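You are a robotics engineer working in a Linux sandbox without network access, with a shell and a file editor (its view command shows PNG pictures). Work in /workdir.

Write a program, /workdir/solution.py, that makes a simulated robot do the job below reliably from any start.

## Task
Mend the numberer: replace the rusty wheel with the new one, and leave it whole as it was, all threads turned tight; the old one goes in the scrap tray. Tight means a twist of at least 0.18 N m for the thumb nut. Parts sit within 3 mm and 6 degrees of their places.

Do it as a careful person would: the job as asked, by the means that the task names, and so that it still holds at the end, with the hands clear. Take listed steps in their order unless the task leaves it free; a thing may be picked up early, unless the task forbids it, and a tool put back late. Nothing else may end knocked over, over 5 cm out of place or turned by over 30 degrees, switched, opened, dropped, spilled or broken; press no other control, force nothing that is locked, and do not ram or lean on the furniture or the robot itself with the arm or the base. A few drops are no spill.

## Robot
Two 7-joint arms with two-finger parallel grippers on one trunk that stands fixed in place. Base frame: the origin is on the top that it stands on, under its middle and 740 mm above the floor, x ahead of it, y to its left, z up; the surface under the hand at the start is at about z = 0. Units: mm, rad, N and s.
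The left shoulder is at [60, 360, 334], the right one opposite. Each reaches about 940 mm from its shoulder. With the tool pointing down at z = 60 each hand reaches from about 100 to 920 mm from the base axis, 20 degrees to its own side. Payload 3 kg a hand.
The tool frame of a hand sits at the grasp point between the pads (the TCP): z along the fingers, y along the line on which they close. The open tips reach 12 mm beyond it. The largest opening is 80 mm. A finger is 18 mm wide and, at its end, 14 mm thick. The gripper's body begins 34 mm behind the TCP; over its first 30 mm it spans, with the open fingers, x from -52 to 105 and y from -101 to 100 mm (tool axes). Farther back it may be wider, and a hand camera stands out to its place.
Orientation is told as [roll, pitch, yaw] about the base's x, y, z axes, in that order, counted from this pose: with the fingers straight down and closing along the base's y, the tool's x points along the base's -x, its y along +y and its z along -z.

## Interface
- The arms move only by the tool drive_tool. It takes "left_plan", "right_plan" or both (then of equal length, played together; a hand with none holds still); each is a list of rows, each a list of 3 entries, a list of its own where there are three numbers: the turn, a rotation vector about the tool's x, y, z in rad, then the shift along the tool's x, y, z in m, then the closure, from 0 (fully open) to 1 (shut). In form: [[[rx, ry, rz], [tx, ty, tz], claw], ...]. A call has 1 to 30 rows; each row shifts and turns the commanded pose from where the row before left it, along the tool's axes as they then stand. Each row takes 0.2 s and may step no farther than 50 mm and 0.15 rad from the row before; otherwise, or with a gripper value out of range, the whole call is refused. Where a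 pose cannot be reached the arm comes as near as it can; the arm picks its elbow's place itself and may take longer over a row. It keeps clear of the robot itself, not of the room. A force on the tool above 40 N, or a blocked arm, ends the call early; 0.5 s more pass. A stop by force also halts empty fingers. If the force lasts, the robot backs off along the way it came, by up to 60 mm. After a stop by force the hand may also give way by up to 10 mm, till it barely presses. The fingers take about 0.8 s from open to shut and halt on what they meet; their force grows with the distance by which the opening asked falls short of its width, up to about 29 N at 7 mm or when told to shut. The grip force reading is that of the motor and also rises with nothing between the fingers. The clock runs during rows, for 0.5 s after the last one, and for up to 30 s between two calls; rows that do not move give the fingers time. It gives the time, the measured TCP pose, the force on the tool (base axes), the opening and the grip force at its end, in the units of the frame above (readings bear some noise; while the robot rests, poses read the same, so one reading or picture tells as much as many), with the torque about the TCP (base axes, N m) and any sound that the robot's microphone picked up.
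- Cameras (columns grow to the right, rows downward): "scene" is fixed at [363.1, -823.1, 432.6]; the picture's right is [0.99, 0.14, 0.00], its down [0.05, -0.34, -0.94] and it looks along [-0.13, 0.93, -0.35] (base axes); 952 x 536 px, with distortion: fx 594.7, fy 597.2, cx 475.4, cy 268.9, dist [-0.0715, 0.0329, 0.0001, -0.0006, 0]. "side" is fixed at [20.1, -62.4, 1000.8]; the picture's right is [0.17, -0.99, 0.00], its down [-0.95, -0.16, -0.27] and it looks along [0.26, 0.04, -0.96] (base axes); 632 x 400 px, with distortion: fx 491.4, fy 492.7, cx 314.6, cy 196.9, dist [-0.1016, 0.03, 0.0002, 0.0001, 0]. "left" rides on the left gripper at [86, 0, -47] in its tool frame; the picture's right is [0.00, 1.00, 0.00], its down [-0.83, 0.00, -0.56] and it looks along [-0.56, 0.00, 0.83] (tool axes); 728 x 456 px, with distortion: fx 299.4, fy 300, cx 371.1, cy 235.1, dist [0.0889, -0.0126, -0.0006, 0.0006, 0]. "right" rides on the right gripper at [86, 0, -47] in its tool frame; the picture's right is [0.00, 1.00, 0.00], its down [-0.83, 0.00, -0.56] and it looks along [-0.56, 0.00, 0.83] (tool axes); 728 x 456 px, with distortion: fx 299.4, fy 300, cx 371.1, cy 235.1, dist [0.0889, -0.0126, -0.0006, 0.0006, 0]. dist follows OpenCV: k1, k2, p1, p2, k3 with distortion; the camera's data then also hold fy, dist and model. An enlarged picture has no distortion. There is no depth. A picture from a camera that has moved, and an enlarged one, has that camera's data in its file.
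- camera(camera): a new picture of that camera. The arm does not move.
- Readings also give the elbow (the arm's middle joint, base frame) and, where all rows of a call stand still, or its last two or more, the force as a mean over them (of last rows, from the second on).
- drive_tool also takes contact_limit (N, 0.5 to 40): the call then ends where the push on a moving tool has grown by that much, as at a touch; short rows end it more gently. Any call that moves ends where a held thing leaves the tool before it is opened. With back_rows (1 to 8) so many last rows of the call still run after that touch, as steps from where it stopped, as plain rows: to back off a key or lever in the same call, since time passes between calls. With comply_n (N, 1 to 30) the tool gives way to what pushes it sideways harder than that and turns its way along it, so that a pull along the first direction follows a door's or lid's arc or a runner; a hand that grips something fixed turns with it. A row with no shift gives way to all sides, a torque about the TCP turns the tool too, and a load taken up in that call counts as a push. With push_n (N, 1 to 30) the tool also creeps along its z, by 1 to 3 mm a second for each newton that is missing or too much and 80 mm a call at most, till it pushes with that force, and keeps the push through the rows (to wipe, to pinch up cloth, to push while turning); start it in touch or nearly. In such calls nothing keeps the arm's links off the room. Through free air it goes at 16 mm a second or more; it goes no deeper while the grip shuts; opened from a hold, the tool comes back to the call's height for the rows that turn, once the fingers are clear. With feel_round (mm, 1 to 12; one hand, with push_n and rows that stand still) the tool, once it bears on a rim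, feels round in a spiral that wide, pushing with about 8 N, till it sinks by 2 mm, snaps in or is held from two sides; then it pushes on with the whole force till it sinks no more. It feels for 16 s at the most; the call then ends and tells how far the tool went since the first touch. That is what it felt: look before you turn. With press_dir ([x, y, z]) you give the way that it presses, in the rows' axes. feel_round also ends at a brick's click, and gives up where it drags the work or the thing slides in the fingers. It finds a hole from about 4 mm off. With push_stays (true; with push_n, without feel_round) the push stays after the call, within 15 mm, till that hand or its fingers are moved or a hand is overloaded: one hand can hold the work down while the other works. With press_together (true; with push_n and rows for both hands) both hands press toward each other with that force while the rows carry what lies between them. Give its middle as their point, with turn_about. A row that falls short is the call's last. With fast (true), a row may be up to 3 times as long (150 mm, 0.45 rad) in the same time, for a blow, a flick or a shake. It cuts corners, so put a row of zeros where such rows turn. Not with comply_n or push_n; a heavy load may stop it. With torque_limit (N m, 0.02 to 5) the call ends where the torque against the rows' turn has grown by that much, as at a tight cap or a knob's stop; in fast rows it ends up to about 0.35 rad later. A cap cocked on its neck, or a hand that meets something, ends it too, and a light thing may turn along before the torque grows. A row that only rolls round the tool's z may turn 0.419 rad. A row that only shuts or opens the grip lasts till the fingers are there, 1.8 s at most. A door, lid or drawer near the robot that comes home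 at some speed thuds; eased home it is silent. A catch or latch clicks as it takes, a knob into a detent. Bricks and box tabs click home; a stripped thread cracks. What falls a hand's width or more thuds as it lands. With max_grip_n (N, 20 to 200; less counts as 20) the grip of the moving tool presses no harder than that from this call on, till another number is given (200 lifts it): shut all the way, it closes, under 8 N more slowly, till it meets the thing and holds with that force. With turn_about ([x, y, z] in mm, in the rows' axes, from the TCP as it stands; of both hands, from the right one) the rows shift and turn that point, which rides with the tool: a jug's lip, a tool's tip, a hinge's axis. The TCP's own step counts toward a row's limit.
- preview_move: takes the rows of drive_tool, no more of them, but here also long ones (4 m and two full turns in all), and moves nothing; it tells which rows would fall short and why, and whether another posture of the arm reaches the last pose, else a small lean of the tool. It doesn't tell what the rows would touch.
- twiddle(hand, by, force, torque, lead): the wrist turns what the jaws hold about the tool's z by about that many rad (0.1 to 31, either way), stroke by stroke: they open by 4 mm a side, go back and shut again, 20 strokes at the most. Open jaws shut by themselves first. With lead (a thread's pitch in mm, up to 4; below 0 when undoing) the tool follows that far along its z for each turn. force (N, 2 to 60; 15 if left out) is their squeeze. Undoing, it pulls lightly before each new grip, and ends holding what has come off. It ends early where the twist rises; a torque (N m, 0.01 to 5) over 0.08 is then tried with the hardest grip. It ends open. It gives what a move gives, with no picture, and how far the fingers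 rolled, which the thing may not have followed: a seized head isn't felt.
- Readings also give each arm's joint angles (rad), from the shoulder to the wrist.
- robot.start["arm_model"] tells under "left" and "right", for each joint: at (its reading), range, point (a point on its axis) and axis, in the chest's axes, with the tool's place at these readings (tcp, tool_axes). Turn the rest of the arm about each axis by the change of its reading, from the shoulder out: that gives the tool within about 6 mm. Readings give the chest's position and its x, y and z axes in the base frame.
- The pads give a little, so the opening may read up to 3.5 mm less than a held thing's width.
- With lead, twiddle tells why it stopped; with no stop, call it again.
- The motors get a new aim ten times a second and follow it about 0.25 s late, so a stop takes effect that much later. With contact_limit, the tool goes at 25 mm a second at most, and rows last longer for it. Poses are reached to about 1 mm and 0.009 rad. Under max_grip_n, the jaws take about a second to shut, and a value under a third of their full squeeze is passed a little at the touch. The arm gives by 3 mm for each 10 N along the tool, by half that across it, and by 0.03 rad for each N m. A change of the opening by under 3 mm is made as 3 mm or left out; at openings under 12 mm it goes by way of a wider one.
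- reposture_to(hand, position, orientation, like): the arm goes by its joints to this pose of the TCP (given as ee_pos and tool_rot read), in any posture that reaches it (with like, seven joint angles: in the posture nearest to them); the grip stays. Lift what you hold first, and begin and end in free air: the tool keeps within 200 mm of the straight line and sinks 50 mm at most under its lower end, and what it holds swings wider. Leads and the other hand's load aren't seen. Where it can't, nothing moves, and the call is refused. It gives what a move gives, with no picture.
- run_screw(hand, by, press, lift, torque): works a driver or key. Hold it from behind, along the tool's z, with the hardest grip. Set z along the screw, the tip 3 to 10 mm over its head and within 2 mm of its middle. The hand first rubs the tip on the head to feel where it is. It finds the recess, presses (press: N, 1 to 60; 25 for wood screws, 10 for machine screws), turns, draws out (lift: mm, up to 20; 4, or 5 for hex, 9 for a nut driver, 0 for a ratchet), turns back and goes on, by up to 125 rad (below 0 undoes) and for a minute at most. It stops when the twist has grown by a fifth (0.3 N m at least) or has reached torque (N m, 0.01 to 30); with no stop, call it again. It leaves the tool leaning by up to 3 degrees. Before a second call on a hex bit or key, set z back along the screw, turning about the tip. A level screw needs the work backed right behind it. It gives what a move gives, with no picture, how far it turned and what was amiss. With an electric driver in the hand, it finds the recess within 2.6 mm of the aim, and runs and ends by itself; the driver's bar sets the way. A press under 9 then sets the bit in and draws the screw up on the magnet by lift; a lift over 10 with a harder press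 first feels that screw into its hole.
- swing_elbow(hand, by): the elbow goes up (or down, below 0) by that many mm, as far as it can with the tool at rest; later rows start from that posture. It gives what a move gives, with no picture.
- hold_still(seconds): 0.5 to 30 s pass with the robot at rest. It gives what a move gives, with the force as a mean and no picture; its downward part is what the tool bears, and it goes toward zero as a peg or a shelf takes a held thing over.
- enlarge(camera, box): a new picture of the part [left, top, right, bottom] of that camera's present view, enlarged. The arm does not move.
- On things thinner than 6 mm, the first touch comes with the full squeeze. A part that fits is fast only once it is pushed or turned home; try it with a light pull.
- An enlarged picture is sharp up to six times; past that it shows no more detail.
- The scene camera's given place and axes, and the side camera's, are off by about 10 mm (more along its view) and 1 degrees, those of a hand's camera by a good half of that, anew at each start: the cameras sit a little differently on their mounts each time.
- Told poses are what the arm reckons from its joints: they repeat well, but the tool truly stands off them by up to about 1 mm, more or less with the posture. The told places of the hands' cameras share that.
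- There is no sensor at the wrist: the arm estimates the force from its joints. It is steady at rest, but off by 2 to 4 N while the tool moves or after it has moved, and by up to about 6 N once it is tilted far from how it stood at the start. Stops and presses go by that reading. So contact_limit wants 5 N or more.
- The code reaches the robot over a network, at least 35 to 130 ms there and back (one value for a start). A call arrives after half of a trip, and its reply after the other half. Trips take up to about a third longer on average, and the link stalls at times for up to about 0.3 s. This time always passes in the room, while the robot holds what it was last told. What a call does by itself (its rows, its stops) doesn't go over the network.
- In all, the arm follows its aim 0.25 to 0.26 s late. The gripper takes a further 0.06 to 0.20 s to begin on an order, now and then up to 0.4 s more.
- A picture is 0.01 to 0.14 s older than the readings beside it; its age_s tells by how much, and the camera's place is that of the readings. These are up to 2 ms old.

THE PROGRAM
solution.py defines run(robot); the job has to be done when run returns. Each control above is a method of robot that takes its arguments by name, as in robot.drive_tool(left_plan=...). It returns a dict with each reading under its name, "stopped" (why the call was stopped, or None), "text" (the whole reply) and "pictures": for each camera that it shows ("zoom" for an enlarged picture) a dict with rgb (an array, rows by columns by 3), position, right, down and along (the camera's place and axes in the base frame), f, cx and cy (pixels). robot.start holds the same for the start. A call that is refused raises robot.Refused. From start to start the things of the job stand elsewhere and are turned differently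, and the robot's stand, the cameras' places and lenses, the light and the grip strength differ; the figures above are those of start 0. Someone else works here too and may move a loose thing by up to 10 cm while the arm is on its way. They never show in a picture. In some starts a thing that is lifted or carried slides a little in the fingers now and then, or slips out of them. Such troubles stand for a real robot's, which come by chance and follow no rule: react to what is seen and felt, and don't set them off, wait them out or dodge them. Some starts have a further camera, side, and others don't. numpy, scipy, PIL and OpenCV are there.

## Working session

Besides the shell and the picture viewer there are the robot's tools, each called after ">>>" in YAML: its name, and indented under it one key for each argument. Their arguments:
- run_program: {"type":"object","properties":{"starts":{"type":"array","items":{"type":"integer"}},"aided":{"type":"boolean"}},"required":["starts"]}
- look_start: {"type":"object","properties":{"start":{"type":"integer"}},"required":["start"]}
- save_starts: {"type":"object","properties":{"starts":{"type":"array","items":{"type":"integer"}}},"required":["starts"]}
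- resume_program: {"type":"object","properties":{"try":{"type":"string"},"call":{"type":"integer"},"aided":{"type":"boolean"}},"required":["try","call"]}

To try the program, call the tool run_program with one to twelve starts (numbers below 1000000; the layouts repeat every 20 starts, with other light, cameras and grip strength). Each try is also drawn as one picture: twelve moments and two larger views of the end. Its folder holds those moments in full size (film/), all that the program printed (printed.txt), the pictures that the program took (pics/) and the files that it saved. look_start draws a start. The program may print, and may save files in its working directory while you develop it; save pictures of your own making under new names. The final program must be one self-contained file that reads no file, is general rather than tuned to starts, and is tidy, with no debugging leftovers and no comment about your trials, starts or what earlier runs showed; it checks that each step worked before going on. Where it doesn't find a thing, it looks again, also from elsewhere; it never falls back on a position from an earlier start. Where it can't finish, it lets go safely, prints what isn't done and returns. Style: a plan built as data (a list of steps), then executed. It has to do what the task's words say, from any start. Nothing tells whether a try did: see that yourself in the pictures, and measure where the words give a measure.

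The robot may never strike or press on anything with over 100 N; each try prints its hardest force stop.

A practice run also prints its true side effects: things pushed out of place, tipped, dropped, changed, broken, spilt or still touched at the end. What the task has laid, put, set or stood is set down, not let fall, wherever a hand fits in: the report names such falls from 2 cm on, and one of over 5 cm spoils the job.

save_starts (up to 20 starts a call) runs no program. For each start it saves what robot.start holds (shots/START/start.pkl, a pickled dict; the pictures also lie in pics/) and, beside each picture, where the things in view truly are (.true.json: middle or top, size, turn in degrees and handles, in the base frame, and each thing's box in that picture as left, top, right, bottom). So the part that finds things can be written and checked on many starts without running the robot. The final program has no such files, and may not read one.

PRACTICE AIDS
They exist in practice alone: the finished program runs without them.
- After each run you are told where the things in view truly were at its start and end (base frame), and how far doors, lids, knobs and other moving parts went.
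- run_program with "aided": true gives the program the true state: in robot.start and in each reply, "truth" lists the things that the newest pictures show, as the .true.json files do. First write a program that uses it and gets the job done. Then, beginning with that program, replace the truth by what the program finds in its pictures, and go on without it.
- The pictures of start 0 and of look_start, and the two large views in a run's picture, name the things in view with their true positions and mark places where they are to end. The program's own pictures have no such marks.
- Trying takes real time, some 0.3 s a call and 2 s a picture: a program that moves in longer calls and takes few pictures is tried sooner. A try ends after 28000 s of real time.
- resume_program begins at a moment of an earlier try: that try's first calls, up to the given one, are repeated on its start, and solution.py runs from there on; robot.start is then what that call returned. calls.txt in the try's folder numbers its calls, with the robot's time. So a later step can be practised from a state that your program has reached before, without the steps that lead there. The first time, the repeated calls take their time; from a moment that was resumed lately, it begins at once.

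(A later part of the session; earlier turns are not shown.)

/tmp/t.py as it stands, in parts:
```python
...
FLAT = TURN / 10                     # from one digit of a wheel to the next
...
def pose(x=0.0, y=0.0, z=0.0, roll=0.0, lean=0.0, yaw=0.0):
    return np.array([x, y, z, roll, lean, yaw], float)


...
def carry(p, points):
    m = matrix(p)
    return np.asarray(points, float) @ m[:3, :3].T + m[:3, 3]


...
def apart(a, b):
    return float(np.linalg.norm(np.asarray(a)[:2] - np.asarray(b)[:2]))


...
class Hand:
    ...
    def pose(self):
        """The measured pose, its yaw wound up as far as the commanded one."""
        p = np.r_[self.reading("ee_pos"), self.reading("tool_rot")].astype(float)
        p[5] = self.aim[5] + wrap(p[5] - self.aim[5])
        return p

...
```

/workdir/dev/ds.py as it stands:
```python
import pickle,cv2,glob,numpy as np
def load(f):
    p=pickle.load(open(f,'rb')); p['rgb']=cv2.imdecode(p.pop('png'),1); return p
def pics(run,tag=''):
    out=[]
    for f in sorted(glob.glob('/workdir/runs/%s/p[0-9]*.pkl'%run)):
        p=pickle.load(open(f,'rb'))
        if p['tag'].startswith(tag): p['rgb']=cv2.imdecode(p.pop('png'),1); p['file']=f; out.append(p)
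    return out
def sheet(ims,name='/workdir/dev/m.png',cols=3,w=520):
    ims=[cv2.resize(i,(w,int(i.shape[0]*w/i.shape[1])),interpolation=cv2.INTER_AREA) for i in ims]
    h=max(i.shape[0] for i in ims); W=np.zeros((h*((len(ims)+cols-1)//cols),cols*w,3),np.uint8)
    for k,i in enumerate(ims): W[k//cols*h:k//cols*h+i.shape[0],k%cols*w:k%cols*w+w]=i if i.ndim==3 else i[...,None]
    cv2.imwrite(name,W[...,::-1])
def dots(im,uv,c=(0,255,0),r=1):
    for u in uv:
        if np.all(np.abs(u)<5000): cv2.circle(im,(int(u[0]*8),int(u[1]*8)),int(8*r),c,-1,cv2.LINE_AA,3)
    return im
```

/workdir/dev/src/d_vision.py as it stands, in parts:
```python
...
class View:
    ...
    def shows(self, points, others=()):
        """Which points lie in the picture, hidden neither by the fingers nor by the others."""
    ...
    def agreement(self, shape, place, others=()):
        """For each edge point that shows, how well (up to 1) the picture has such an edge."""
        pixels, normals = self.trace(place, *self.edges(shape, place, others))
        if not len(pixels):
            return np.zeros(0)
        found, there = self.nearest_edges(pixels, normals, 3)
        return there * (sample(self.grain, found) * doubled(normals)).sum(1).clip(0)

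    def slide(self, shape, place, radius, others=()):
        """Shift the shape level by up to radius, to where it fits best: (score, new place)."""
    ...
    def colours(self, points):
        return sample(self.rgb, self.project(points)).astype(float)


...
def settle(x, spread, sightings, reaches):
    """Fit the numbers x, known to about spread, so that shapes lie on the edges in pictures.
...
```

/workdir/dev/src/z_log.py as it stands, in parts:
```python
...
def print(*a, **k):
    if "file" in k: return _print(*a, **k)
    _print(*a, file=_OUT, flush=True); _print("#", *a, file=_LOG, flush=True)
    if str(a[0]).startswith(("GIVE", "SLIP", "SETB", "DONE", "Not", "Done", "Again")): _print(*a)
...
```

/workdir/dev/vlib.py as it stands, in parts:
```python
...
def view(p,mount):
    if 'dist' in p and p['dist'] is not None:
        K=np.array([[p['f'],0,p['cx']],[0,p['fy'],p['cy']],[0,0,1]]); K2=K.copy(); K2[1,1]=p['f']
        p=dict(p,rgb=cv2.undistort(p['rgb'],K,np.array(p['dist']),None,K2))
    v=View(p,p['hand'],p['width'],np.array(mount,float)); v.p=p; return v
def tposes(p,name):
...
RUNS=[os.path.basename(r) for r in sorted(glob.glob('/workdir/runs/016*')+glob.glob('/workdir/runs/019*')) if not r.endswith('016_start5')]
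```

>>> run_program:
  starts: [0,1,2,3,4,5,6,7,8,9]
  aided: true

```text
start 0: the program ran to its end; ended at 9 s after 7 calls; force stops 0; side effects: none; picture: runs/020_start0/film.png
truly, at the start (base frame, mm): wheel middle [285.0, -75.0, 36.0], turned -90.0 degrees; wheel middle [285.0, -75.0, 48.0], turned -90.0 degrees; wheel middle [285.0, 45.0, 6.0], turned 158.0 degrees; wheel middle [285.0, -75.0, 72.0], turned -90.0 degrees; wheel middle [285.0, -75.0, 84.0], turned -90.0 degrees; brass bridge middle [306.0, -75.0, 96.0], turned -90.0 degrees; thumb nut middle [285.0, -75.0, 108.0], turned -90.0 degrees; rusty wheel middle [285.0, -75.0, 60.0], turned -90.0 degrees; scrap tray top [368.0, 188.0, 4.0], turned -61.0 degrees; numberer leaflet middle [553.0, -175.0, 133.0], turned -91.0 degrees; scrap tray middle [368.0, 188.0, 16.0], turned -61.0 degrees
truly, at the end (base frame, mm): wheel middle [285.0, -75.0, 36.0], turned -90.0 degrees; wheel middle [285.0, -75.0, 48.0], turned -90.0 degrees; wheel middle [285.0, 45.0, 6.0], turned 158.0 degrees; wheel middle [285.0, -75.0, 72.0], turned -90.0 degrees; wheel middle [285.0, -75.0, 84.0], turned -90.0 degrees; brass bridge middle [306.0, -75.0, 96.0], turned -90.0 degrees; thumb nut middle [285.0, -75.0, 108.0], turned -90.0 degrees; rusty wheel middle [285.0, -75.0, 60.0], turned -90.0 degrees; scrap tray top [368.0, 188.0, 4.0], turned -61.0 degrees; numberer leaflet middle [553.0, -175.0, 133.0], turned -91.0 degrees

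start 1: the program ran to its end; ended at 9 s after 7 calls; force stops 0; side effects: none; picture: runs/020_start1/film.png
truly, at the start (base frame, mm): wheel middle [335.0, -75.0, 36.0], turned -90.0 degrees; wheel middle [335.0, -75.0, 48.0], turned -90.0 degrees; wheel middle [179.0, -102.0, 6.0], turned -23.0 degrees; wheel middle [335.0, -75.0, 72.0], turned -90.0 degrees; wheel middle [335.0, -75.0, 84.0], turned -90.0 degrees; brass bridge middle [356.0, -75.0, 96.0], turned -90.0 degrees; thumb nut middle [335.0, -75.0, 108.0], turned -90.0 degrees; rusty wheel middle [335.0, -75.0, 60.0], turned -90.0 degrees; scrap tray top [398.0, 217.0, 4.0], turned -128.0 degrees; numberer leaflet middle [615.0, 9.0, 133.0], turned -91.0 degrees; scrap tray middle [398.0, 217.0, 16.0], turned -128.0 degrees
truly, at the end (base frame, mm): wheel middle [335.0, -75.0, 36.0], turned -90.0 degrees; wheel middle [335.0, -75.0, 48.0], turned -90.0 degrees; wheel middle [179.0, -102.0, 6.0], turned -23.0 degrees; wheel middle [335.0, -75.0, 72.0], turned -90.0 degrees; wheel middle [335.0, -75.0, 84.0], turned -90.0 degrees; brass bridge middle [356.0, -75.0, 96.0], turned -90.0 degrees; thumb nut middle [335.0, -75.0, 108.0], turned -90.0 degrees; rusty wheel middle [335.0, -75.0, 60.0], turned -90.0 degrees; scrap tray top [398.0, 217.0, 4.0], turned -128.0 degrees; numberer leaflet middle [615.0, 9.0, 133.0], turned -91.0 degrees

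start 2: the program ran to its end; ended at 9 s after 7 calls; force stops 0; side effects: none; picture: runs/020_start2/film.png
truly, at the start (base frame, mm): wheel middle [335.0, -75.0, 36.0], turned -90.0 degrees; wheel middle [335.0, -75.0, 48.0], turned -90.0 degrees; wheel middle [289.0, -205.0, 6.0], turned -162.0 degrees; wheel middle [335.0, -75.0, 72.0], turned -90.0 degrees; wheel middle [335.0, -75.0, 84.0], turned -90.0 degrees; brass bridge middle [356.0, -75.0, 96.0], turned -90.0 degrees; thumb nut middle [335.0, -75.0, 108.0], turned -90.0 degrees; rusty wheel middle [335.0, -75.0, 60.0], turned -90.0 degrees; scrap tray top [234.0, 200.0, 4.0], turned -118.0 degrees; numberer leaflet middle [577.0, 29.0, 133.0], turned -80.0 degrees
truly, at the end (base frame, mm): wheel middle [335.0, -75.0, 36.0], turned -90.0 degrees; wheel middle [335.0, -75.0, 48.0], turned -90.0 degrees; wheel middle [289.0, -205.0, 6.0], turned -162.0 degrees; wheel middle [335.0, -75.0, 72.0], turned -90.0 degrees; wheel middle [335.0, -75.0, 84.0], turned -90.0 degrees; brass bridge middle [356.0, -75.0, 96.0], turned -90.0 degrees; thumb nut middle [335.0, -75.0, 108.0], turned -90.0 degrees; rusty wheel middle [335.0, -75.0, 60.0], turned -90.0 degrees; scrap tray top [234.0, 200.0, 4.0], turned -118.0 degrees; numberer leaflet middle [577.0, 29.0, 133.0], turned -80.0 degrees

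start 3: the program ran to its end; ended at 9 s after 7 calls; force stops 0; side effects: none; picture: runs/020_start3/film.png
truly, at the start (base frame, mm): wheel middle [385.0, -75.0, 36.0], turned -90.0 degrees; wheel middle [385.0, -75.0, 48.0], turned -90.0 degrees; wheel middle [500.0, -72.0, 6.0], turned 62.0 degrees; wheel middle [385.0, -75.0, 72.0], turned -90.0 degrees; wheel middle [385.0, -75.0, 84.0], turned -90.0 degrees; brass bridge middle [406.0, -75.0, 96.0], turned -90.0 degrees; thumb nut middle [385.0, -75.0, 108.0], turned -90.0 degrees; rusty wheel middle [385.0, -75.0, 60.0], turned -90.0 degrees; scrap tray top [469.0, 200.0, 4.0], turned -92.0 degrees; numberer leaflet middle [659.0, -55.0, 133.0], turned -94.0 degrees; scrap tray middle [469.0, 200.0, 16.0], turned -92.0 degrees
truly, at the end (base frame, mm): wheel middle [385.0, -75.0, 36.0], turned -90.0 degrees; wheel middle [385.0, -75.0, 48.0], turned -90.0 degrees; wheel middle [500.0, -72.0, 6.0], turned 62.0 degrees; wheel middle [385.0, -75.0, 72.0], turned -90.0 degrees; wheel middle [385.0, -75.0, 84.0], turned -90.0 degrees; brass bridge middle [406.0, -75.0, 96.0], turned -90.0 degrees; thumb nut middle [385.0, -75.0, 108.0], turned -90.0 degrees; rusty wheel middle [385.0, -75.0, 60.0], turned -90.0 degrees; scrap tray top [469.0, 200.0, 4.0], turned -92.0 degrees; numberer leaflet middle [659.0, -55.0, 133.0], turned -94.0 degrees

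start 4: the program ran to its end; ended at 10 s after 7 calls; force stops 0; side effects: none; picture: runs/020_start4/film.png
truly, at the start (base frame, mm): wheel middle [335.0, -75.0, 36.0], turned -90.0 degrees; wheel middle [335.0, -75.0, 48.0], turned -90.0 degrees; wheel middle [159.0, -87.0, 6.0], turned -33.0 degrees; wheel middle [335.0, -75.0, 72.0], turned -90.0 degrees; wheel middle [335.0, -75.0, 84.0], turned -90.0 degrees; brass bridge middle [356.0, -75.0, 96.0], turned -90.0 degrees; thumb nut middle [335.0, -75.0, 108.0], turned -90.0 degrees; rusty wheel middle [335.0, -75.0, 60.0], turned -90.0 degrees; scrap tray top [253.0, 229.0, 4.0], turned -118.0 degrees; numberer leaflet middle [585.0, -65.0, 133.0], turned -81.0 degrees
truly, at the end (base frame, mm): wheel middle [335.0, -75.0, 36.0], turned -90.0 degrees; wheel middle [335.0, -75.0, 48.0], turned -90.0 degrees; wheel middle [159.0, -87.0, 6.0], turned -33.0 degrees; wheel middle [335.0, -75.0, 72.0], turned -90.0 degrees; wheel middle [335.0, -75.0, 84.0], turned -90.0 degrees; brass bridge middle [356.0, -75.0, 96.0], turned -90.0 degrees; thumb nut middle [335.0, -75.0, 108.0], turned -90.0 degrees; rusty wheel middle [335.0, -75.0, 60.0], turned -90.0 degrees; scrap tray top [253.0, 229.0, 4.0], turned -118.0 degrees; numberer leaflet middle [585.0, -65.0, 133.0], turned -81.0 degrees

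start 5: the program ran to its end; ended at 10 s after 7 calls; force stops 0; side effects: none; picture: runs/020_start5/film.png
truly, at the start (base frame, mm): wheel middle [385.0, -75.0, 36.0], turned -90.0 degrees; wheel middle [385.0, -75.0, 48.0], turned -90.0 degrees; wheel middle [229.0, -129.0, 6.0], turned 16.0 degrees; wheel middle [385.0, -75.0, 72.0], turned -90.0 degrees; wheel middle [385.0, -75.0, 84.0], turned -90.0 degrees; brass bridge middle [406.0, -75.0, 96.0], turned -90.0 degrees; thumb nut middle [385.0, -75.0, 108.0], turned -90.0 degrees; rusty wheel middle [385.0, -75.0, 60.0], turned -90.0 degrees; scrap tray top [486.0, 193.0, 4.0], turned -53.0 degrees; numberer leaflet middle [660.0, -145.0, 133.0], turned -93.0 degrees; scrap tray middle [486.0, 193.0, 16.0], turned -53.0 degrees
truly, at the end (base frame, mm): wheel middle [385.0, -75.0, 36.0], turned -90.0 degrees; wheel middle [385.0, -75.0, 48.0], turned -90.0 degrees; wheel middle [229.0, -129.0, 6.0], turned 16.0 degrees; wheel middle [385.0, -75.0, 72.0], turned -90.0 degrees; wheel middle [385.0, -75.0, 84.0], turned -90.0 degrees; brass bridge middle [406.0, -75.0, 96.0], turned -90.0 degrees; thumb nut middle [385.0, -75.0, 108.0], turned -90.0 degrees; rusty wheel middle [385.0, -75.0, 60.0], turned -90.0 degrees; scrap tray top [486.0, 193.0, 4.0], turned -53.0 degrees; numberer leaflet middle [660.0, -145.0, 133.0], turned -93.0 degrees

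start 6: the program ran to its end; ended at 8 s after 7 calls; force stops 0; side effects: none; picture: runs/020_start6/film.png
truly, at the start (base frame, mm): wheel middle [335.0, -75.0, 36.0], turned -90.0 degrees; wheel middle [335.0, -75.0, 48.0], turned -90.0 degrees; wheel middle [256.0, -203.0, 6.0], turned 120.0 degrees; wheel middle [335.0, -75.0, 72.0], turned -90.0 degrees; wheel middle [335.0, -75.0, 84.0], turned -90.0 degrees; brass bridge middle [356.0, -75.0, 96.0], turned -90.0 degrees; thumb nut middle [335.0, -75.0, 108.0], turned -90.0 degrees; rusty wheel middle [335.0, -75.0, 60.0], turned -90.0 degrees; scrap tray top [266.0, 165.0, 4.0], turned -107.0 degrees; numberer leaflet middle [576.0, -57.0, 133.0], turned -79.0 degrees
truly, at the end (base frame, mm): wheel middle [335.0, -75.0, 36.0], turned -90.0 degrees; wheel middle [335.0, -75.0, 48.0], turned -90.0 degrees; wheel middle [256.0, -203.0, 6.0], turned 120.0 degrees; wheel middle [335.0, -75.0, 72.0], turned -90.0 degrees; wheel middle [335.0, -75.0, 84.0], turned -90.0 degrees; brass bridge middle [356.0, -75.0, 96.0], turned -90.0 degrees; thumb nut middle [335.0, -75.0, 108.0], turned -90.0 degrees; rusty wheel middle [335.0, -75.0, 60.0], turned -90.0 degrees; scrap tray top [266.0, 165.0, 4.0], turned -107.0 degrees; numberer leaflet middle [576.0, -57.0, 133.0], turned -79.0 degrees

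start 7: the program ran to its end; ended at 9 s after 7 calls; force stops 0; side effects: none; picture: runs/020_start7/film.png
truly, at the start (base frame, mm): wheel middle [335.0, -75.0, 36.0], turned -90.0 degrees; wheel middle [335.0, -75.0, 48.0], turned -90.0 degrees; wheel middle [270.0, -228.0, 6.0], turned 45.0 degrees; wheel middle [335.0, -75.0, 72.0], turned -90.0 degrees; wheel middle [335.0, -75.0, 84.0], turned -90.0 degrees; brass bridge middle [356.0, -75.0, 96.0], turned -90.0 degrees; thumb nut middle [335.0, -75.0, 108.0], turned -90.0 degrees; rusty wheel middle [335.0, -75.0, 60.0], turned -90.0 degrees; scrap tray top [217.0, 212.0, 4.0], turned -87.0 degrees; numberer leaflet middle [571.0, -116.0, 133.0], turned -95.0 degrees
truly, at the end (base frame, mm): wheel middle [335.0, -75.0, 36.0], turned -90.0 degrees; wheel middle [335.0, -75.0, 48.0], turned -90.0 degrees; wheel middle [270.0, -228.0, 6.0], turned 45.0 degrees; wheel middle [335.0, -75.0, 72.0], turned -90.0 degrees; wheel middle [335.0, -75.0, 84.0], turned -90.0 degrees; brass bridge middle [356.0, -75.0, 96.0], turned -90.0 degrees; thumb nut middle [335.0, -75.0, 108.0], turned -90.0 degrees; rusty wheel middle [335.0, -75.0, 60.0], turned -90.0 degrees; scrap tray top [217.0, 212.0, 4.0], turned -87.0 degrees; numberer leaflet middle [571.0, -116.0, 133.0], turned -95.0 degrees

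start 8: the program ran to its end; ended at 8 s after 7 calls; force stops 0; side effects: none; picture: runs/020_start8/film.png
truly, at the start (base frame, mm): wheel middle [285.0, -75.0, 36.0], turned -90.0 degrees; wheel middle [285.0, -75.0, 48.0], turned -90.0 degrees; wheel middle [298.0, -181.0, 6.0], turned 133.0 degrees; wheel middle [285.0, -75.0, 72.0], turned -90.0 degrees; wheel middle [285.0, -75.0, 84.0], turned -90.0 degrees; brass bridge middle [306.0, -75.0, 96.0], turned -90.0 degrees; thumb nut middle [285.0, -75.0, 108.0], turned -90.0 degrees; rusty wheel middle [285.0, -75.0, 60.0], turned -90.0 degrees; scrap tray top [247.0, 258.0, 4.0], turned -93.0 degrees; numberer leaflet middle [569.0, -19.0, 133.0], turned -88.0 degrees
truly, at the end (base frame, mm): wheel middle [285.0, -75.0, 36.0], turned -90.0 degrees; wheel middle [285.0, -75.0, 48.0], turned -90.0 degrees; wheel middle [298.0, -181.0, 6.0], turned 133.0 degrees; wheel middle [285.0, -75.0, 72.0], turned -90.0 degrees; wheel middle [285.0, -75.0, 84.0], turned -90.0 degrees; brass bridge middle [306.0, -75.0, 96.0], turned -90.0 degrees; thumb nut middle [285.0, -75.0, 108.0], turned -90.0 degrees; rusty wheel middle [285.0, -75.0, 60.0], turned -90.0 degrees; scrap tray top [247.0, 258.0, 4.0], turned -93.0 degrees; numberer leaflet middle [569.0, -19.0, 133.0], turned -88.0 degrees

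start 9: the program ran to its end; ended at 8 s after 7 calls; force stops 0; side effects: none; picture: runs/020_start9/film.png
truly, at the start (base frame, mm): wheel middle [385.0, -75.0, 36.0], turned -90.0 degrees; wheel middle [385.0, -75.0, 48.0], turned -90.0 degrees; wheel middle [420.0, -253.0, 6.0], turned 101.0 degrees; wheel middle [385.0, -75.0, 72.0], turned -90.0 degrees; wheel middle [385.0, -75.0, 84.0], turned -90.0 degrees; brass bridge middle [406.0, -75.0, 96.0], turned -90.0 degrees; thumb nut middle [385.0, -75.0, 108.0], turned -90.0 degrees; rusty wheel middle [385.0, -75.0, 60.0], turned -90.0 degrees; scrap tray top [307.0, 196.0, 4.0], turned -72.0 degrees; numberer leaflet middle [635.0, -61.0, 133.0], turned -83.0 degrees; scrap tray middle [307.0, 196.0, 16.0], turned -72.0 degrees
truly, at the end (base frame, mm): wheel middle [385.0, -75.0, 36.0], turned -90.0 degrees; wheel middle [385.0, -75.0, 48.0], turned -90.0 degrees; wheel middle [420.0, -253.0, 6.0], turned 101.0 degrees; wheel middle [385.0, -75.0, 72.0], turned -90.0 degrees; wheel middle [385.0, -75.0, 84.0], turned -90.0 degrees; brass bridge middle [406.0, -75.0, 96.0], turned -90.0 degrees; thumb nut middle [385.0, -75.0, 108.0], turned -90.0 degrees; rusty wheel middle [385.0, -75.0, 60.0], turned -90.0 degrees; scrap tray top [307.0, 196.0, 4.0], turned -72.0 degrees; numberer leaflet middle [635.0, -61.0, 133.0], turned -83.0 degrees
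```

>>> run_program:
  starts: [10,11,12,13,14,15,16,17,18,19]
  aided: true

```text
start 10: the program ran to its end; ended at 10 s after 7 calls; force stops 0; side effects: none; picture: runs/021_start10/film.png
truly, at the start (base frame, mm): wheel middle [335.0, -75.0, 36.0], turned -90.0 degrees; wheel middle [335.0, -75.0, 48.0], turned -90.0 degrees; wheel middle [199.0, -150.0, 6.0], turned 82.0 degrees; wheel middle [335.0, -75.0, 72.0], turned -90.0 degrees; wheel middle [335.0, -75.0, 84.0], turned -90.0 degrees; brass bridge middle [356.0, -75.0, 96.0], turned -90.0 degrees; thumb nut middle [335.0, -75.0, 108.0], turned -90.0 degrees; rusty wheel middle [335.0, -75.0, 60.0], turned -90.0 degrees; scrap tray top [336.0, 218.0, 4.0], turned -122.0 degrees; numberer leaflet middle [589.0, -114.0, 133.0], turned -101.0 degrees; scrap tray middle [336.0, 218.0, 16.0], turned -122.0 degrees
truly, at the end (base frame, mm): wheel middle [335.0, -75.0, 36.0], turned -90.0 degrees; wheel middle [335.0, -75.0, 48.0], turned -90.0 degrees; wheel middle [199.0, -150.0, 6.0], turned 82.0 degrees; wheel middle [335.0, -75.0, 72.0], turned -90.0 degrees; wheel middle [335.0, -75.0, 84.0], turned -90.0 degrees; brass bridge middle [356.0, -75.0, 96.0], turned -90.0 degrees; thumb nut middle [335.0, -75.0, 108.0], turned -90.0 degrees; rusty wheel middle [335.0, -75.0, 60.0], turned -90.0 degrees; scrap tray top [336.0, 218.0, 4.0], turned -122.0 degrees; numberer leaflet middle [589.0, -114.0, 133.0], turned -101.0 degrees

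start 11: the program ran to its end; ended at 9 s after 7 calls; force stops 0; side effects: none; picture: runs/021_start11/film.png
truly, at the start (base frame, mm): wheel middle [385.0, -25.0, 36.0], turned -90.0 degrees; wheel middle [385.0, -25.0, 48.0], turned -90.0 degrees; wheel middle [274.0, -277.0, 6.0], turned 91.0 degrees; wheel middle [385.0, -25.0, 72.0], turned -90.0 degrees; wheel middle [385.0, -25.0, 84.0], turned -90.0 degrees; brass bridge middle [406.0, -25.0, 96.0], turned -90.0 degrees; thumb nut middle [385.0, -25.0, 108.0], turned -90.0 degrees; rusty wheel middle [385.0, -25.0, 60.0], turned -90.0 degrees; scrap tray top [351.0, 306.0, 4.0], turned -90.0 degrees; numberer leaflet middle [582.0, 97.0, 133.0], turned -93.0 degrees
truly, at the end (base frame, mm): wheel middle [385.0, -25.0, 36.0], turned -90.0 degrees; wheel middle [385.0, -25.0, 48.0], turned -90.0 degrees; wheel middle [274.0, -277.0, 6.0], turned 91.0 degrees; wheel middle [385.0, -25.0, 72.0], turned -90.0 degrees; wheel middle [385.0, -25.0, 84.0], turned -90.0 degrees; brass bridge middle [406.0, -25.0, 96.0], turned -90.0 degrees; thumb nut middle [385.0, -25.0, 108.0], turned -90.0 degrees; rusty wheel middle [385.0, -25.0, 60.0], turned -90.0 degrees; scrap tray top [351.0, 306.0, 4.0], turned -90.0 degrees; numberer leaflet middle [582.0, 97.0, 133.0], turned -93.0 degrees

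start 12: the program ran to its end; ended at 10 s after 7 calls; force stops 0; side effects: none; picture: runs/021_start12/film.png
truly, at the start (base frame, mm): wheel middle [285.0, -25.0, 36.0], turned -90.0 degrees; wheel middle [285.0, -25.0, 48.0], turned -90.0 degrees; wheel middle [150.0, -210.0, 6.0], turned 15.0 degrees; wheel middle [285.0, -25.0, 72.0], turned -90.0 degrees; wheel middle [285.0, -25.0, 84.0], turned -90.0 degrees; brass bridge middle [306.0, -25.0, 96.0], turned -90.0 degrees; thumb nut middle [285.0, -25.0, 108.0], turned -90.0 degrees; rusty wheel middle [285.0, -25.0, 60.0], turned -90.0 degrees; scrap tray top [413.0, 299.0, 4.0], turned -102.0 degrees; numberer leaflet middle [511.0, -110.0, 133.0], turned -77.0 degrees; scrap tray middle [413.0, 299.0, 16.0], turned -102.0 degrees
truly, at the end (base frame, mm): wheel middle [285.0, -25.0, 36.0], turned -90.0 degrees; wheel middle [285.0, -25.0, 48.0], turned -90.0 degrees; wheel middle [150.0, -210.0, 6.0], turned 15.0 degrees; wheel middle [285.0, -25.0, 72.0], turned -90.0 degrees; wheel middle [285.0, -25.0, 84.0], turned -90.0 degrees; brass bridge middle [306.0, -25.0, 96.0], turned -90.0 degrees; thumb nut middle [285.0, -25.0, 108.0], turned -90.0 degrees; rusty wheel middle [285.0, -25.0, 60.0], turned -90.0 degrees; scrap tray top [413.0, 299.0, 4.0], turned -102.0 degrees; numberer leaflet middle [511.0, -110.0, 133.0], turned -77.0 degrees

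start 13: the program ran to its end; ended at 9 s after 7 calls; force stops 0; side effects: none; picture: runs/021_start13/film.png
truly, at the start (base frame, mm): wheel middle [385.0, -75.0, 36.0], turned -90.0 degrees; wheel middle [385.0, -75.0, 48.0], turned -90.0 degrees; wheel middle [438.0, -213.0, 6.0], turned -62.0 degrees; wheel middle [385.0, -75.0, 72.0], turned -90.0 degrees; wheel middle [385.0, -75.0, 84.0], turned -90.0 degrees; brass bridge middle [406.0, -75.0, 96.0], turned -90.0 degrees; thumb nut middle [385.0, -75.0, 108.0], turned -90.0 degrees; rusty wheel middle [385.0, -75.0, 60.0], turned -90.0 degrees; scrap tray top [369.0, 265.0, 4.0], turned -69.0 degrees; numberer leaflet middle [608.0, -125.0, 133.0], turned -88.0 degrees; scrap tray middle [369.0, 265.0, 16.0], turned -69.0 degrees
truly, at the end (base frame, mm): wheel middle [385.0, -75.0, 36.0], turned -90.0 degrees; wheel middle [385.0, -75.0, 48.0], turned -90.0 degrees; wheel middle [438.0, -213.0, 6.0], turned -62.0 degrees; wheel middle [385.0, -75.0, 72.0], turned -90.0 degrees; wheel middle [385.0, -75.0, 84.0], turned -90.0 degrees; brass bridge middle [406.0, -75.0, 96.0], turned -90.0 degrees; thumb nut middle [385.0, -75.0, 108.0], turned -90.0 degrees; rusty wheel middle [385.0, -75.0, 60.0], turned -90.0 degrees; scrap tray top [369.0, 265.0, 4.0], turned -69.0 degrees; numberer leaflet middle [608.0, -125.0, 133.0], turned -88.0 degrees

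start 14: the program ran to its end; ended at 9 s after 7 calls; force stops 0; side effects: none; picture: runs/021_start14/film.png
truly, at the start (base frame, mm): wheel middle [385.0, -25.0, 36.0], turned -90.0 degrees; wheel middle [385.0, -25.0, 48.0], turned -90.0 degrees; wheel middle [271.0, -181.0, 6.0], turned 59.0 degrees; wheel middle [385.0, -25.0, 72.0], turned -90.0 degrees; wheel middle [385.0, -25.0, 84.0], turned -90.0 degrees; brass bridge middle [406.0, -25.0, 96.0], turned -90.0 degrees; thumb nut middle [385.0, -25.0, 108.0], turned -90.0 degrees; rusty wheel middle [385.0, -25.0, 60.0], turned -90.0 degrees; scrap tray top [330.0, 210.0, 4.0], turned -85.0 degrees; numberer leaflet middle [638.0, -17.0, 133.0], turned -100.0 degrees
truly, at the end (base frame, mm): wheel middle [385.0, -25.0, 36.0], turned -90.0 degrees; wheel middle [385.0, -25.0, 48.0], turned -90.0 degrees; wheel middle [271.0, -181.0, 6.0], turned 59.0 degrees; wheel middle [385.0, -25.0, 72.0], turned -90.0 degrees; wheel middle [385.0, -25.0, 84.0], turned -90.0 degrees; brass bridge middle [406.0, -25.0, 96.0], turned -90.0 degrees; thumb nut middle [385.0, -25.0, 108.0], turned -90.0 degrees; rusty wheel middle [385.0, -25.0, 60.0], turned -90.0 degrees; scrap tray top [330.0, 210.0, 4.0], turned -85.0 degrees; numberer leaflet middle [638.0, -17.0, 133.0], turned -100.0 degrees

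start 15: the program ran to its end; ended at 9 s after 7 calls; force stops 0; side effects: none; picture: runs/021_start15/film.png
truly, at the start (base frame, mm): wheel middle [385.0, -25.0, 36.0], turned -90.0 degrees; wheel middle [385.0, -25.0, 48.0], turned -90.0 degrees; wheel middle [288.0, -171.0, 6.0], turned -156.0 degrees; wheel middle [385.0, -25.0, 72.0], turned -90.0 degrees; wheel middle [385.0, -25.0, 84.0], turned -90.0 degrees; brass bridge middle [406.0, -25.0, 96.0], turned -90.0 degrees; thumb nut middle [385.0, -25.0, 108.0], turned -90.0 degrees; rusty wheel middle [385.0, -25.0, 60.0], turned -90.0 degrees; scrap tray top [323.0, 166.0, 4.0], turned -105.0 degrees; numberer leaflet middle [658.0, -46.0, 133.0], turned -96.0 degrees
truly, at the end (base frame, mm): wheel middle [385.0, -25.0, 36.0], turned -90.0 degrees; wheel middle [385.0, -25.0, 48.0], turned -90.0 degrees; wheel middle [288.0, -171.0, 6.0], turned -156.0 degrees; wheel middle [385.0, -25.0, 72.0], turned -90.0 degrees; wheel middle [385.0, -25.0, 84.0], turned -90.0 degrees; brass bridge middle [406.0, -25.0, 96.0], turned -90.0 degrees; thumb nut middle [385.0, -25.0, 108.0], turned -90.0 degrees; rusty wheel middle [385.0, -25.0, 60.0], turned -90.0 degrees; scrap tray top [323.0, 166.0, 4.0], turned -105.0 degrees; numberer leaflet middle [658.0, -46.0, 133.0], turned -96.0 degrees

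start 16: the program ran to its end; ended at 8 s after 7 calls; force stops 0; side effects: none; picture: runs/021_start16/film.png
truly, at the start (base frame, mm): wheel middle [385.0, -25.0, 36.0], turned -90.0 degrees; wheel middle [385.0, -25.0, 48.0], turned -90.0 degrees; wheel middle [367.0, -228.0, 6.0], turned -72.0 degrees; wheel middle [385.0, -25.0, 72.0], turned -90.0 degrees; wheel middle [385.0, -25.0, 84.0], turned -90.0 degrees; brass bridge middle [406.0, -25.0, 96.0], turned -90.0 degrees; thumb nut middle [385.0, -25.0, 108.0], turned -90.0 degrees; rusty wheel middle [385.0, -25.0, 60.0], turned -90.0 degrees; scrap tray top [373.0, 234.0, 4.0], turned -108.0 degrees; scrap tray middle [373.0, 234.0, 16.0], turned -108.0 degrees; numberer leaflet middle [653.0, 42.0, 133.0], turned -90.0 degrees
truly, at the end (base frame, mm): wheel middle [385.0, -25.0, 36.0], turned -90.0 degrees; wheel middle [385.0, -25.0, 48.0], turned -90.0 degrees; wheel middle [367.0, -228.0, 6.0], turned -72.0 degrees; wheel middle [385.0, -25.0, 72.0], turned -90.0 degrees; wheel middle [385.0, -25.0, 84.0], turned -90.0 degrees; brass bridge middle [406.0, -25.0, 96.0], turned -90.0 degrees; thumb nut middle [385.0, -25.0, 108.0], turned -90.0 degrees; rusty wheel middle [385.0, -25.0, 60.0], turned -90.0 degrees; scrap tray top [373.0, 234.0, 4.0], turned -108.0 degrees; numberer leaflet middle [653.0, 42.0, 133.0], turned -90.0 degrees

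start 17: the program ran to its end; ended at 9 s after 7 calls; force stops 0; side effects: none; picture: runs/021_start17/film.png
truly, at the start (base frame, mm): wheel middle [385.0, -25.0, 36.0], turned -90.0 degrees; wheel middle [385.0, -25.0, 48.0], turned -90.0 degrees; wheel middle [258.0, -230.0, 6.0], turned 126.0 degrees; wheel middle [385.0, -25.0, 72.0], turned -90.0 degrees; wheel middle [385.0, -25.0, 84.0], turned -90.0 degrees; brass bridge middle [406.0, -25.0, 96.0], turned -90.0 degrees; thumb nut middle [385.0, -25.0, 108.0], turned -90.0 degrees; rusty wheel middle [385.0, -25.0, 60.0], turned -90.0 degrees; scrap tray top [308.0, 239.0, 4.0], turned -121.0 degrees; numberer leaflet middle [638.0, -47.0, 133.0], turned -98.0 degrees; scrap tray middle [308.0, 239.0, 16.0], turned -121.0 degrees
truly, at the end (base frame, mm): wheel middle [385.0, -25.0, 36.0], turned -90.0 degrees; wheel middle [385.0, -25.0, 48.0], turned -90.0 degrees; wheel middle [258.0, -230.0, 6.0], turned 126.0 degrees; wheel middle [385.0, -25.0, 72.0], turned -90.0 degrees; wheel middle [385.0, -25.0, 84.0], turned -90.0 degrees; brass bridge middle [406.0, -25.0, 96.0], turned -90.0 degrees; thumb nut middle [385.0, -25.0, 108.0], turned -90.0 degrees; rusty wheel middle [385.0, -25.0, 60.0], turned -90.0 degrees; scrap tray top [308.0, 239.0, 4.0], turned -121.0 degrees; numberer leaflet middle [638.0, -47.0, 133.0], turned -98.0 degrees

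start 18: the program ran to its end; ended at 9 s after 7 calls; force stops 0; side effects: none; picture: runs/021_start18/film.png
truly, at the start (base frame, mm): wheel middle [385.0, -75.0, 36.0], turned -90.0 degrees; wheel middle [385.0, -75.0, 48.0], turned -90.0 degrees; wheel middle [392.0, -203.0, 6.0], turned -26.0 degrees; wheel middle [385.0, -75.0, 72.0], turned -90.0 degrees; wheel middle [385.0, -75.0, 84.0], turned -90.0 degrees; brass bridge middle [406.0, -75.0, 96.0], turned -90.0 degrees; thumb nut middle [385.0, -75.0, 108.0], turned -90.0 degrees; rusty wheel middle [385.0, -75.0, 60.0], turned -90.0 degrees; scrap tray top [281.0, 212.0, 4.0], turned -64.0 degrees; numberer leaflet middle [654.0, -184.0, 133.0], turned -97.0 degrees; scrap tray middle [281.0, 212.0, 16.0], turned -64.0 degrees
truly, at the end (base frame, mm): wheel middle [385.0, -75.0, 36.0], turned -90.0 degrees; wheel middle [385.0, -75.0, 48.0], turned -90.0 degrees; wheel middle [392.0, -203.0, 6.0], turned -26.0 degrees; wheel middle [385.0, -75.0, 72.0], turned -90.0 degrees; wheel middle [385.0, -75.0, 84.0], turned -90.0 degrees; brass bridge middle [406.0, -75.0, 96.0], turned -90.0 degrees; thumb nut middle [385.0, -75.0, 108.0], turned -90.0 degrees; rusty wheel middle [385.0, -75.0, 60.0], turned -90.0 degrees; scrap tray top [281.0, 212.0, 4.0], turned -64.0 degrees; numberer leaflet middle [654.0, -184.0, 133.0], turned -97.0 degrees

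start 19: the program ran to its end; ended at 10 s after 7 calls; force stops 0; side effects: none; picture: runs/021_start19/film.png
truly, at the start (base frame, mm): wheel middle [235.0, 25.0, 36.0], turned -90.0 degrees; wheel middle [235.0, 25.0, 48.0], turned -90.0 degrees; wheel middle [214.0, -82.0, 6.0], turned -38.0 degrees; wheel middle [235.0, 25.0, 72.0], turned -90.0 degrees; wheel middle [235.0, 25.0, 84.0], turned -90.0 degrees; brass bridge middle [256.0, 25.0, 96.0], turned -90.0 degrees; thumb nut middle [235.0, 25.0, 108.0], turned -90.0 degrees; rusty wheel middle [235.0, 25.0, 60.0], turned -90.0 degrees; scrap tray top [295.0, 358.0, 4.0], turned -56.0 degrees; numberer leaflet middle [462.0, -71.0, 133.0], turned -97.0 degrees; scrap tray middle [295.0, 358.0, 16.0], turned -56.0 degrees
truly, at the end (base frame, mm): wheel middle [235.0, 25.0, 36.0], turned -90.0 degrees; wheel middle [235.0, 25.0, 48.0], turned -90.0 degrees; wheel middle [214.0, -82.0, 6.0], turned -38.0 degrees; wheel middle [235.0, 25.0, 72.0], turned -90.0 degrees; wheel middle [235.0, 25.0, 84.0], turned -90.0 degrees; brass bridge middle [256.0, 25.0, 96.0], turned -90.0 degrees; thumb nut middle [235.0, 25.0, 108.0], turned -90.0 degrees; rusty wheel middle [235.0, 25.0, 60.0], turned -90.0 degrees; scrap tray top [295.0, 358.0, 4.0], turned -56.0 degrees; numberer leaflet middle [462.0, -71.0, 133.0], turned -97.0 degrees
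```

```bash
cd /workdir/dev; cat >> vlib.py <<'E'
SUR=['020_start%d'%k for k in range(10)]+['021_start%d'%k for k in range(10,20)]
E
python - <<'E'
from vlib import *
ims=[]
for run in [SUR[k] for k in (3,12,13,14,15,16,17,18,19)]:
    P=pics(run,'survey'); ims+=[p['rgb'] for p in P]
p=P[0]; print(p['rgb'].shape,{k:v for k,v in p.items() if k not in('rgb','truth')})
sheet(ims,cols=4,w=470)
E
```

```text
(453, 728, 3) {'position': array([339.5,  68.7, 477.3]), 'right': array([-0.,  1.,  0.]), 'down': array([0.98, 0.  , 0.2 ]), 'along': array([ 0.2 ,  0.  , -0.98]), 'f': 311.4, 'cx': 370.4, 'cy': 232.9, 'age_s': 0.036, 'tag': 'survey', 'hand': array([400. ,  68.8, 400.2,   0. ,   0.4,   0. ]), 'width': 80.1, 'clock': 8.1, 'held': None, 'file': '/workdir/runs/021_start19/p000.pkl'}
```

View /workdir/dev/m.png

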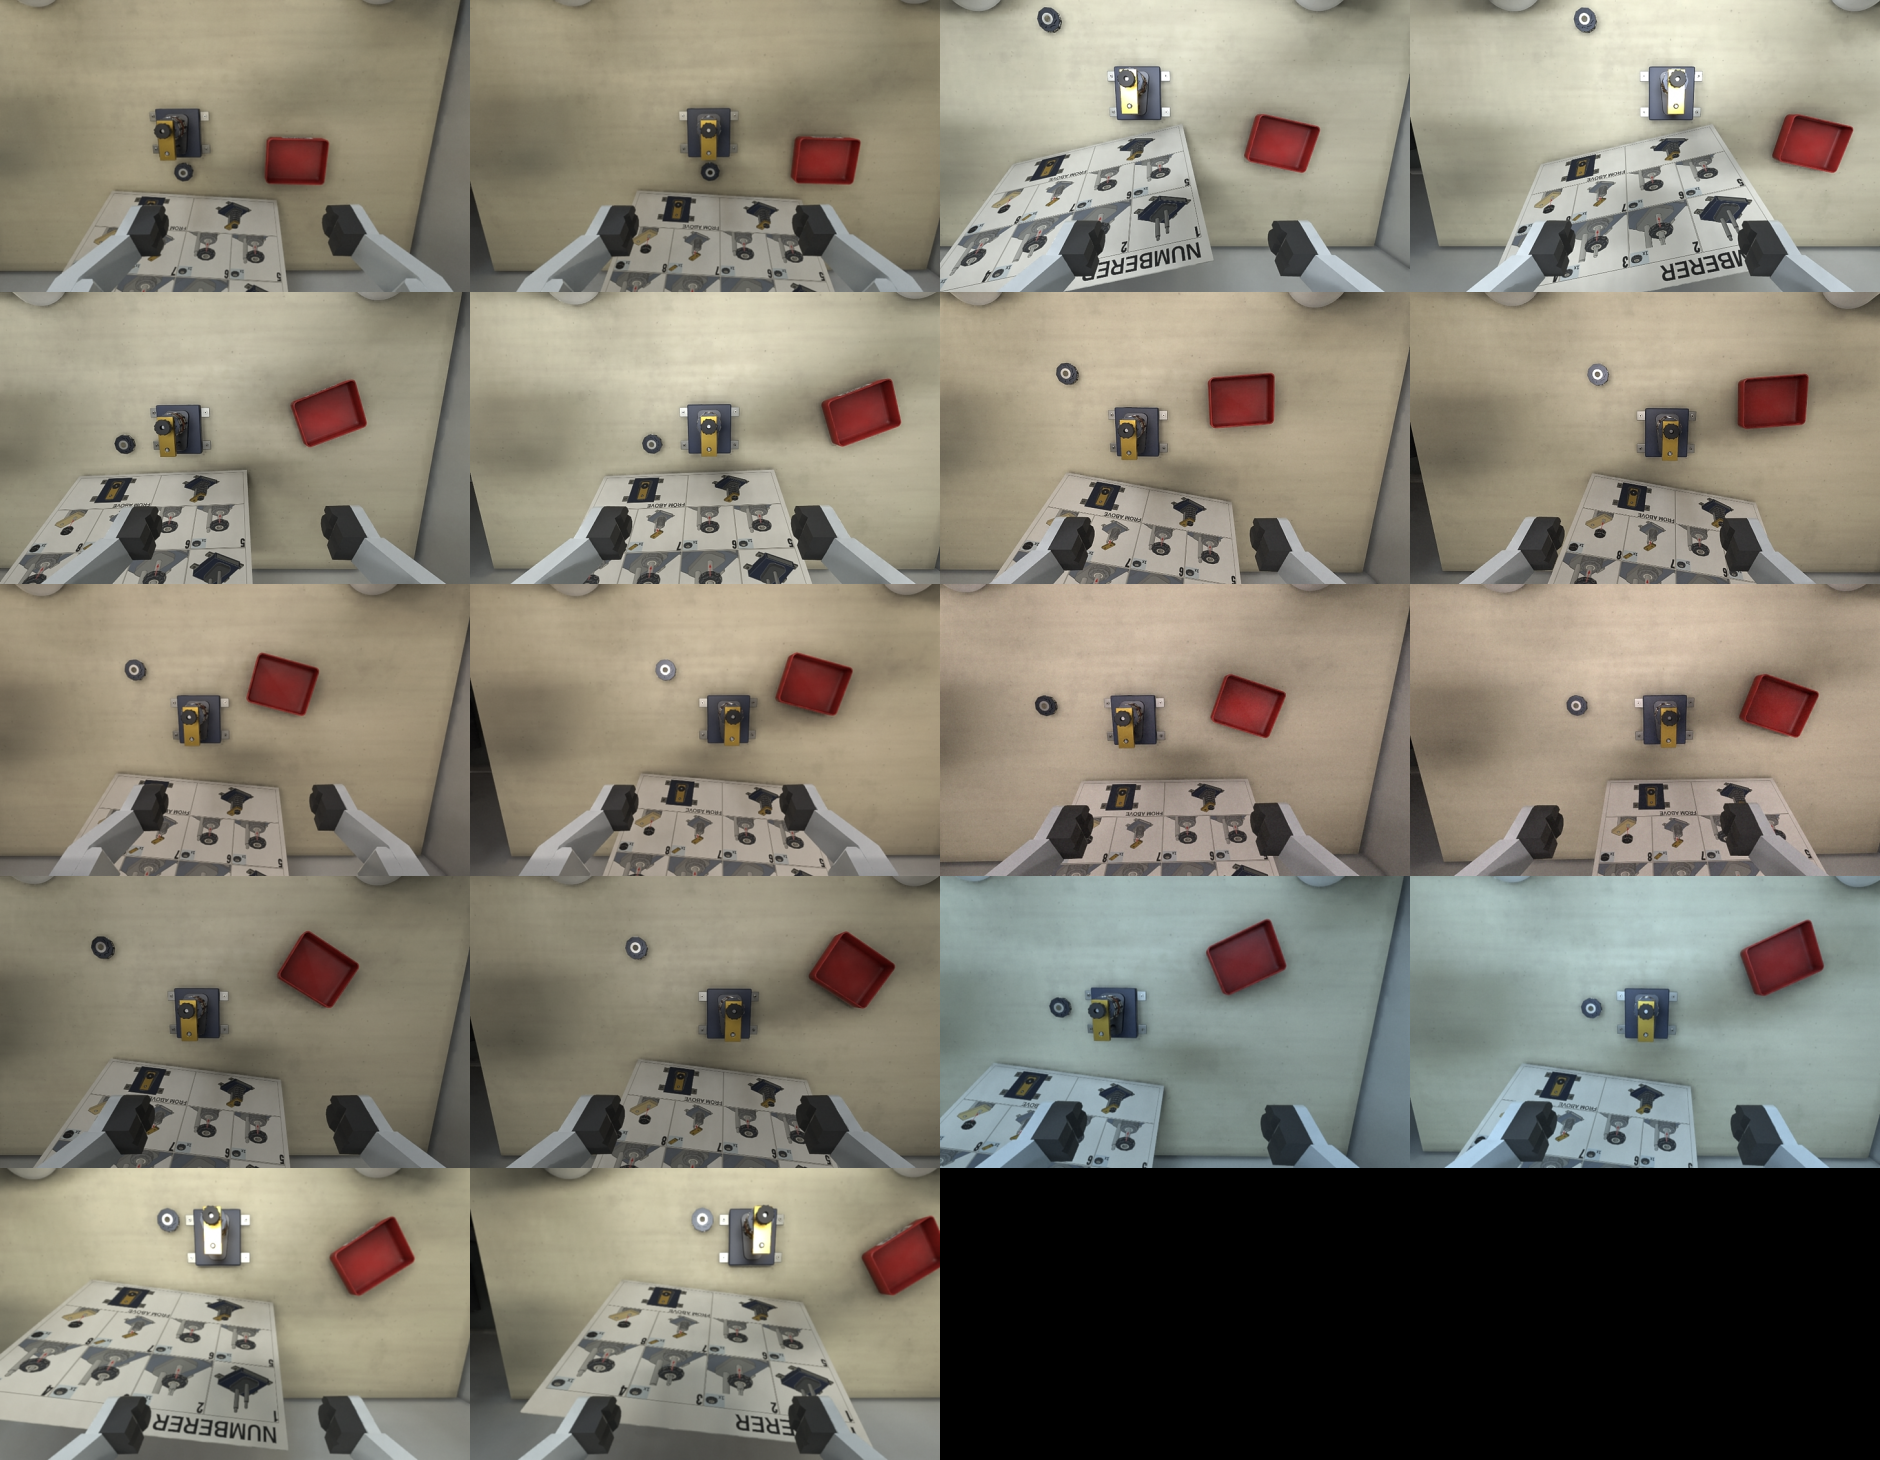

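```bash
cd /workdir/dev; cat > t4.py <<'E'
from vlib import *
M=pickle.load(open('mounts2.pkl','rb'))
def flat_points(k,nu=28,nv=16):
    u,v=np.meshgrid(np.linspace(-7,7,nu),np.linspace(8.4,.4,nv))
    return carry(pose(yaw=k*FLAT),np.stack([0*u+22.83,u,v],-1))
acc=[[] for _ in range(10)]; ims=[]; D=[]
for run in RUNS:
    for p in pics(run,'loose'):
        if 'wheel' not in p['tag']: continue
        c=[q for q in tposes(p,'wheel') if apart(q,p['hand'])<10]
        if not c: continue
        c=c[0]; c[2]=0; v=view(p,M[run]); t=c.copy(); c=v.slide(WHEEL_SHAPE,c,3)[1]
        x=settle([0,0,0,0],[2,2,.3,.1],lambda x:[(v,v.mount,WHEEL_SHAPE,c+pose(*x[:3],yaw=x[3]),())],[6,4,3,3]); c=c+pose(*x[:3],yaw=x[3])
        row=[]; cs=[]
        for k in range(10):
            P=carry(c,flat_points(k)); d=v.eye-P.mean((0,1)); cos=d@carry(pose(yaw=c[5]+k*FLAT),[1,0,0])/np.linalg.norm(d); cs.append(cos)
            g=v.colours(P); 
            if cos>.12 and v.shows(P.reshape(-1,3)).all():
                row.append(g); y=g.mean(2); acc[k].append(((y-y.mean())/y.std(),cos))
            else: row.append(g*0)
        D.append((run,p['tag'],round(p['hand'][2]),round(p['hand'][4],2),round(max(cs),2),(c-t)[[0,1,2,5]]*[1,1,1,57.3],v.agreement(WHEEL_SHAPE,c).mean()))
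        if len(ims)<200: ims.append(np.hstack(row).astype(np.uint8))
for d in D[:14]: print(*d)
E=np.array([d[5] for d in D]); print(len(D),E.mean(0),E.std(0),abs(E).max(0),min(d[6] for d in D),[len(a) for a in acc])
mean=np.hstack([np.average([a for a,c in A],0,[c**2 for a,c in A]) if A else np.zeros((16,28)) for A in acc]); mean=np.clip(mean*60+90,0,255).astype(np.uint8)
im=np.vstack([np.dstack([mean]*3)]+ims[:24]); cv2.imwrite('m.png',cv2.resize(im,None,fx=3.5,fy=3,interpolation=cv2.INTER_CUBIC)[...,::-1])
E
python t4.py
```

```text
016_start2 loose:new wheel 124 0.0 0.3 [ 0.5   0.49 -0.1   0.41] 0.8781326762640663
016_start2 loose:new wheel 48 0.0 0.49 [ 0.41  0.36 -0.15  0.5 ] 0.911421064569004
016_start2 loose:new wheel 127 0.66 0.04 [ 0.07 -0.13 -0.    0.41] 0.9643447121706483
016_start2 loose:new wheel 51 0.66 0.06 [ 0.11  0.04 -0.06  0.45] 0.9637490307795957
016_start2 loose:wheel 3 126 0.66 0.04 [ 0.21  0.04 -0.    0.24] 0.9460768185818684
016_start2 loose:wheel 3 51 0.66 0.07 [-0.05 -0.02 -0.07  0.07] 0.9064515601807495
016_start2 loose:wheel 4 126 0.66 0.04 [ 0.36 -0.1  -0.04 -0.28] 0.9645900093255431
016_start2 loose:wheel 4 51 0.66 0.07 [ 0.19  0.08 -0.04 -0.21] 0.9287319101256397
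016_start4 loose:new wheel 123 -0.0 0.37 [ 0.07  0.11 -0.03 -0.07] 0.9166721458741284
016_start4 loose:new wheel 48 0.0 0.59 [-0.23  0.28  0.13 -0.01] 0.9258544860712267
016_start4 loose:new wheel 126 0.66 0.09 [0.87 0.3  0.   0.1 ] 0.9076774470215687
016_start4 loose:new wheel 51 0.66 0.13 [ 0.71  0.4  -0.08  0.23] 0.8898098620615424
016_start4 loose:wheel 3 126 0.66 0.09 [0.24 0.32 0.05 0.07] 0.8918046518238277
016_start4 loose:wheel 3 52 0.66 0.14 [ 0.1   0.52  0.03 -0.  ] 0.8976405197758197
65 [0.01 0.09 0.   0.06] [0.58 0.48 0.1  0.25] [1.28 1.27 0.26 0.71] 0.8610314204625169 [6, 3, 0, 4, 4, 4, 14, 11, 12, 12]
```

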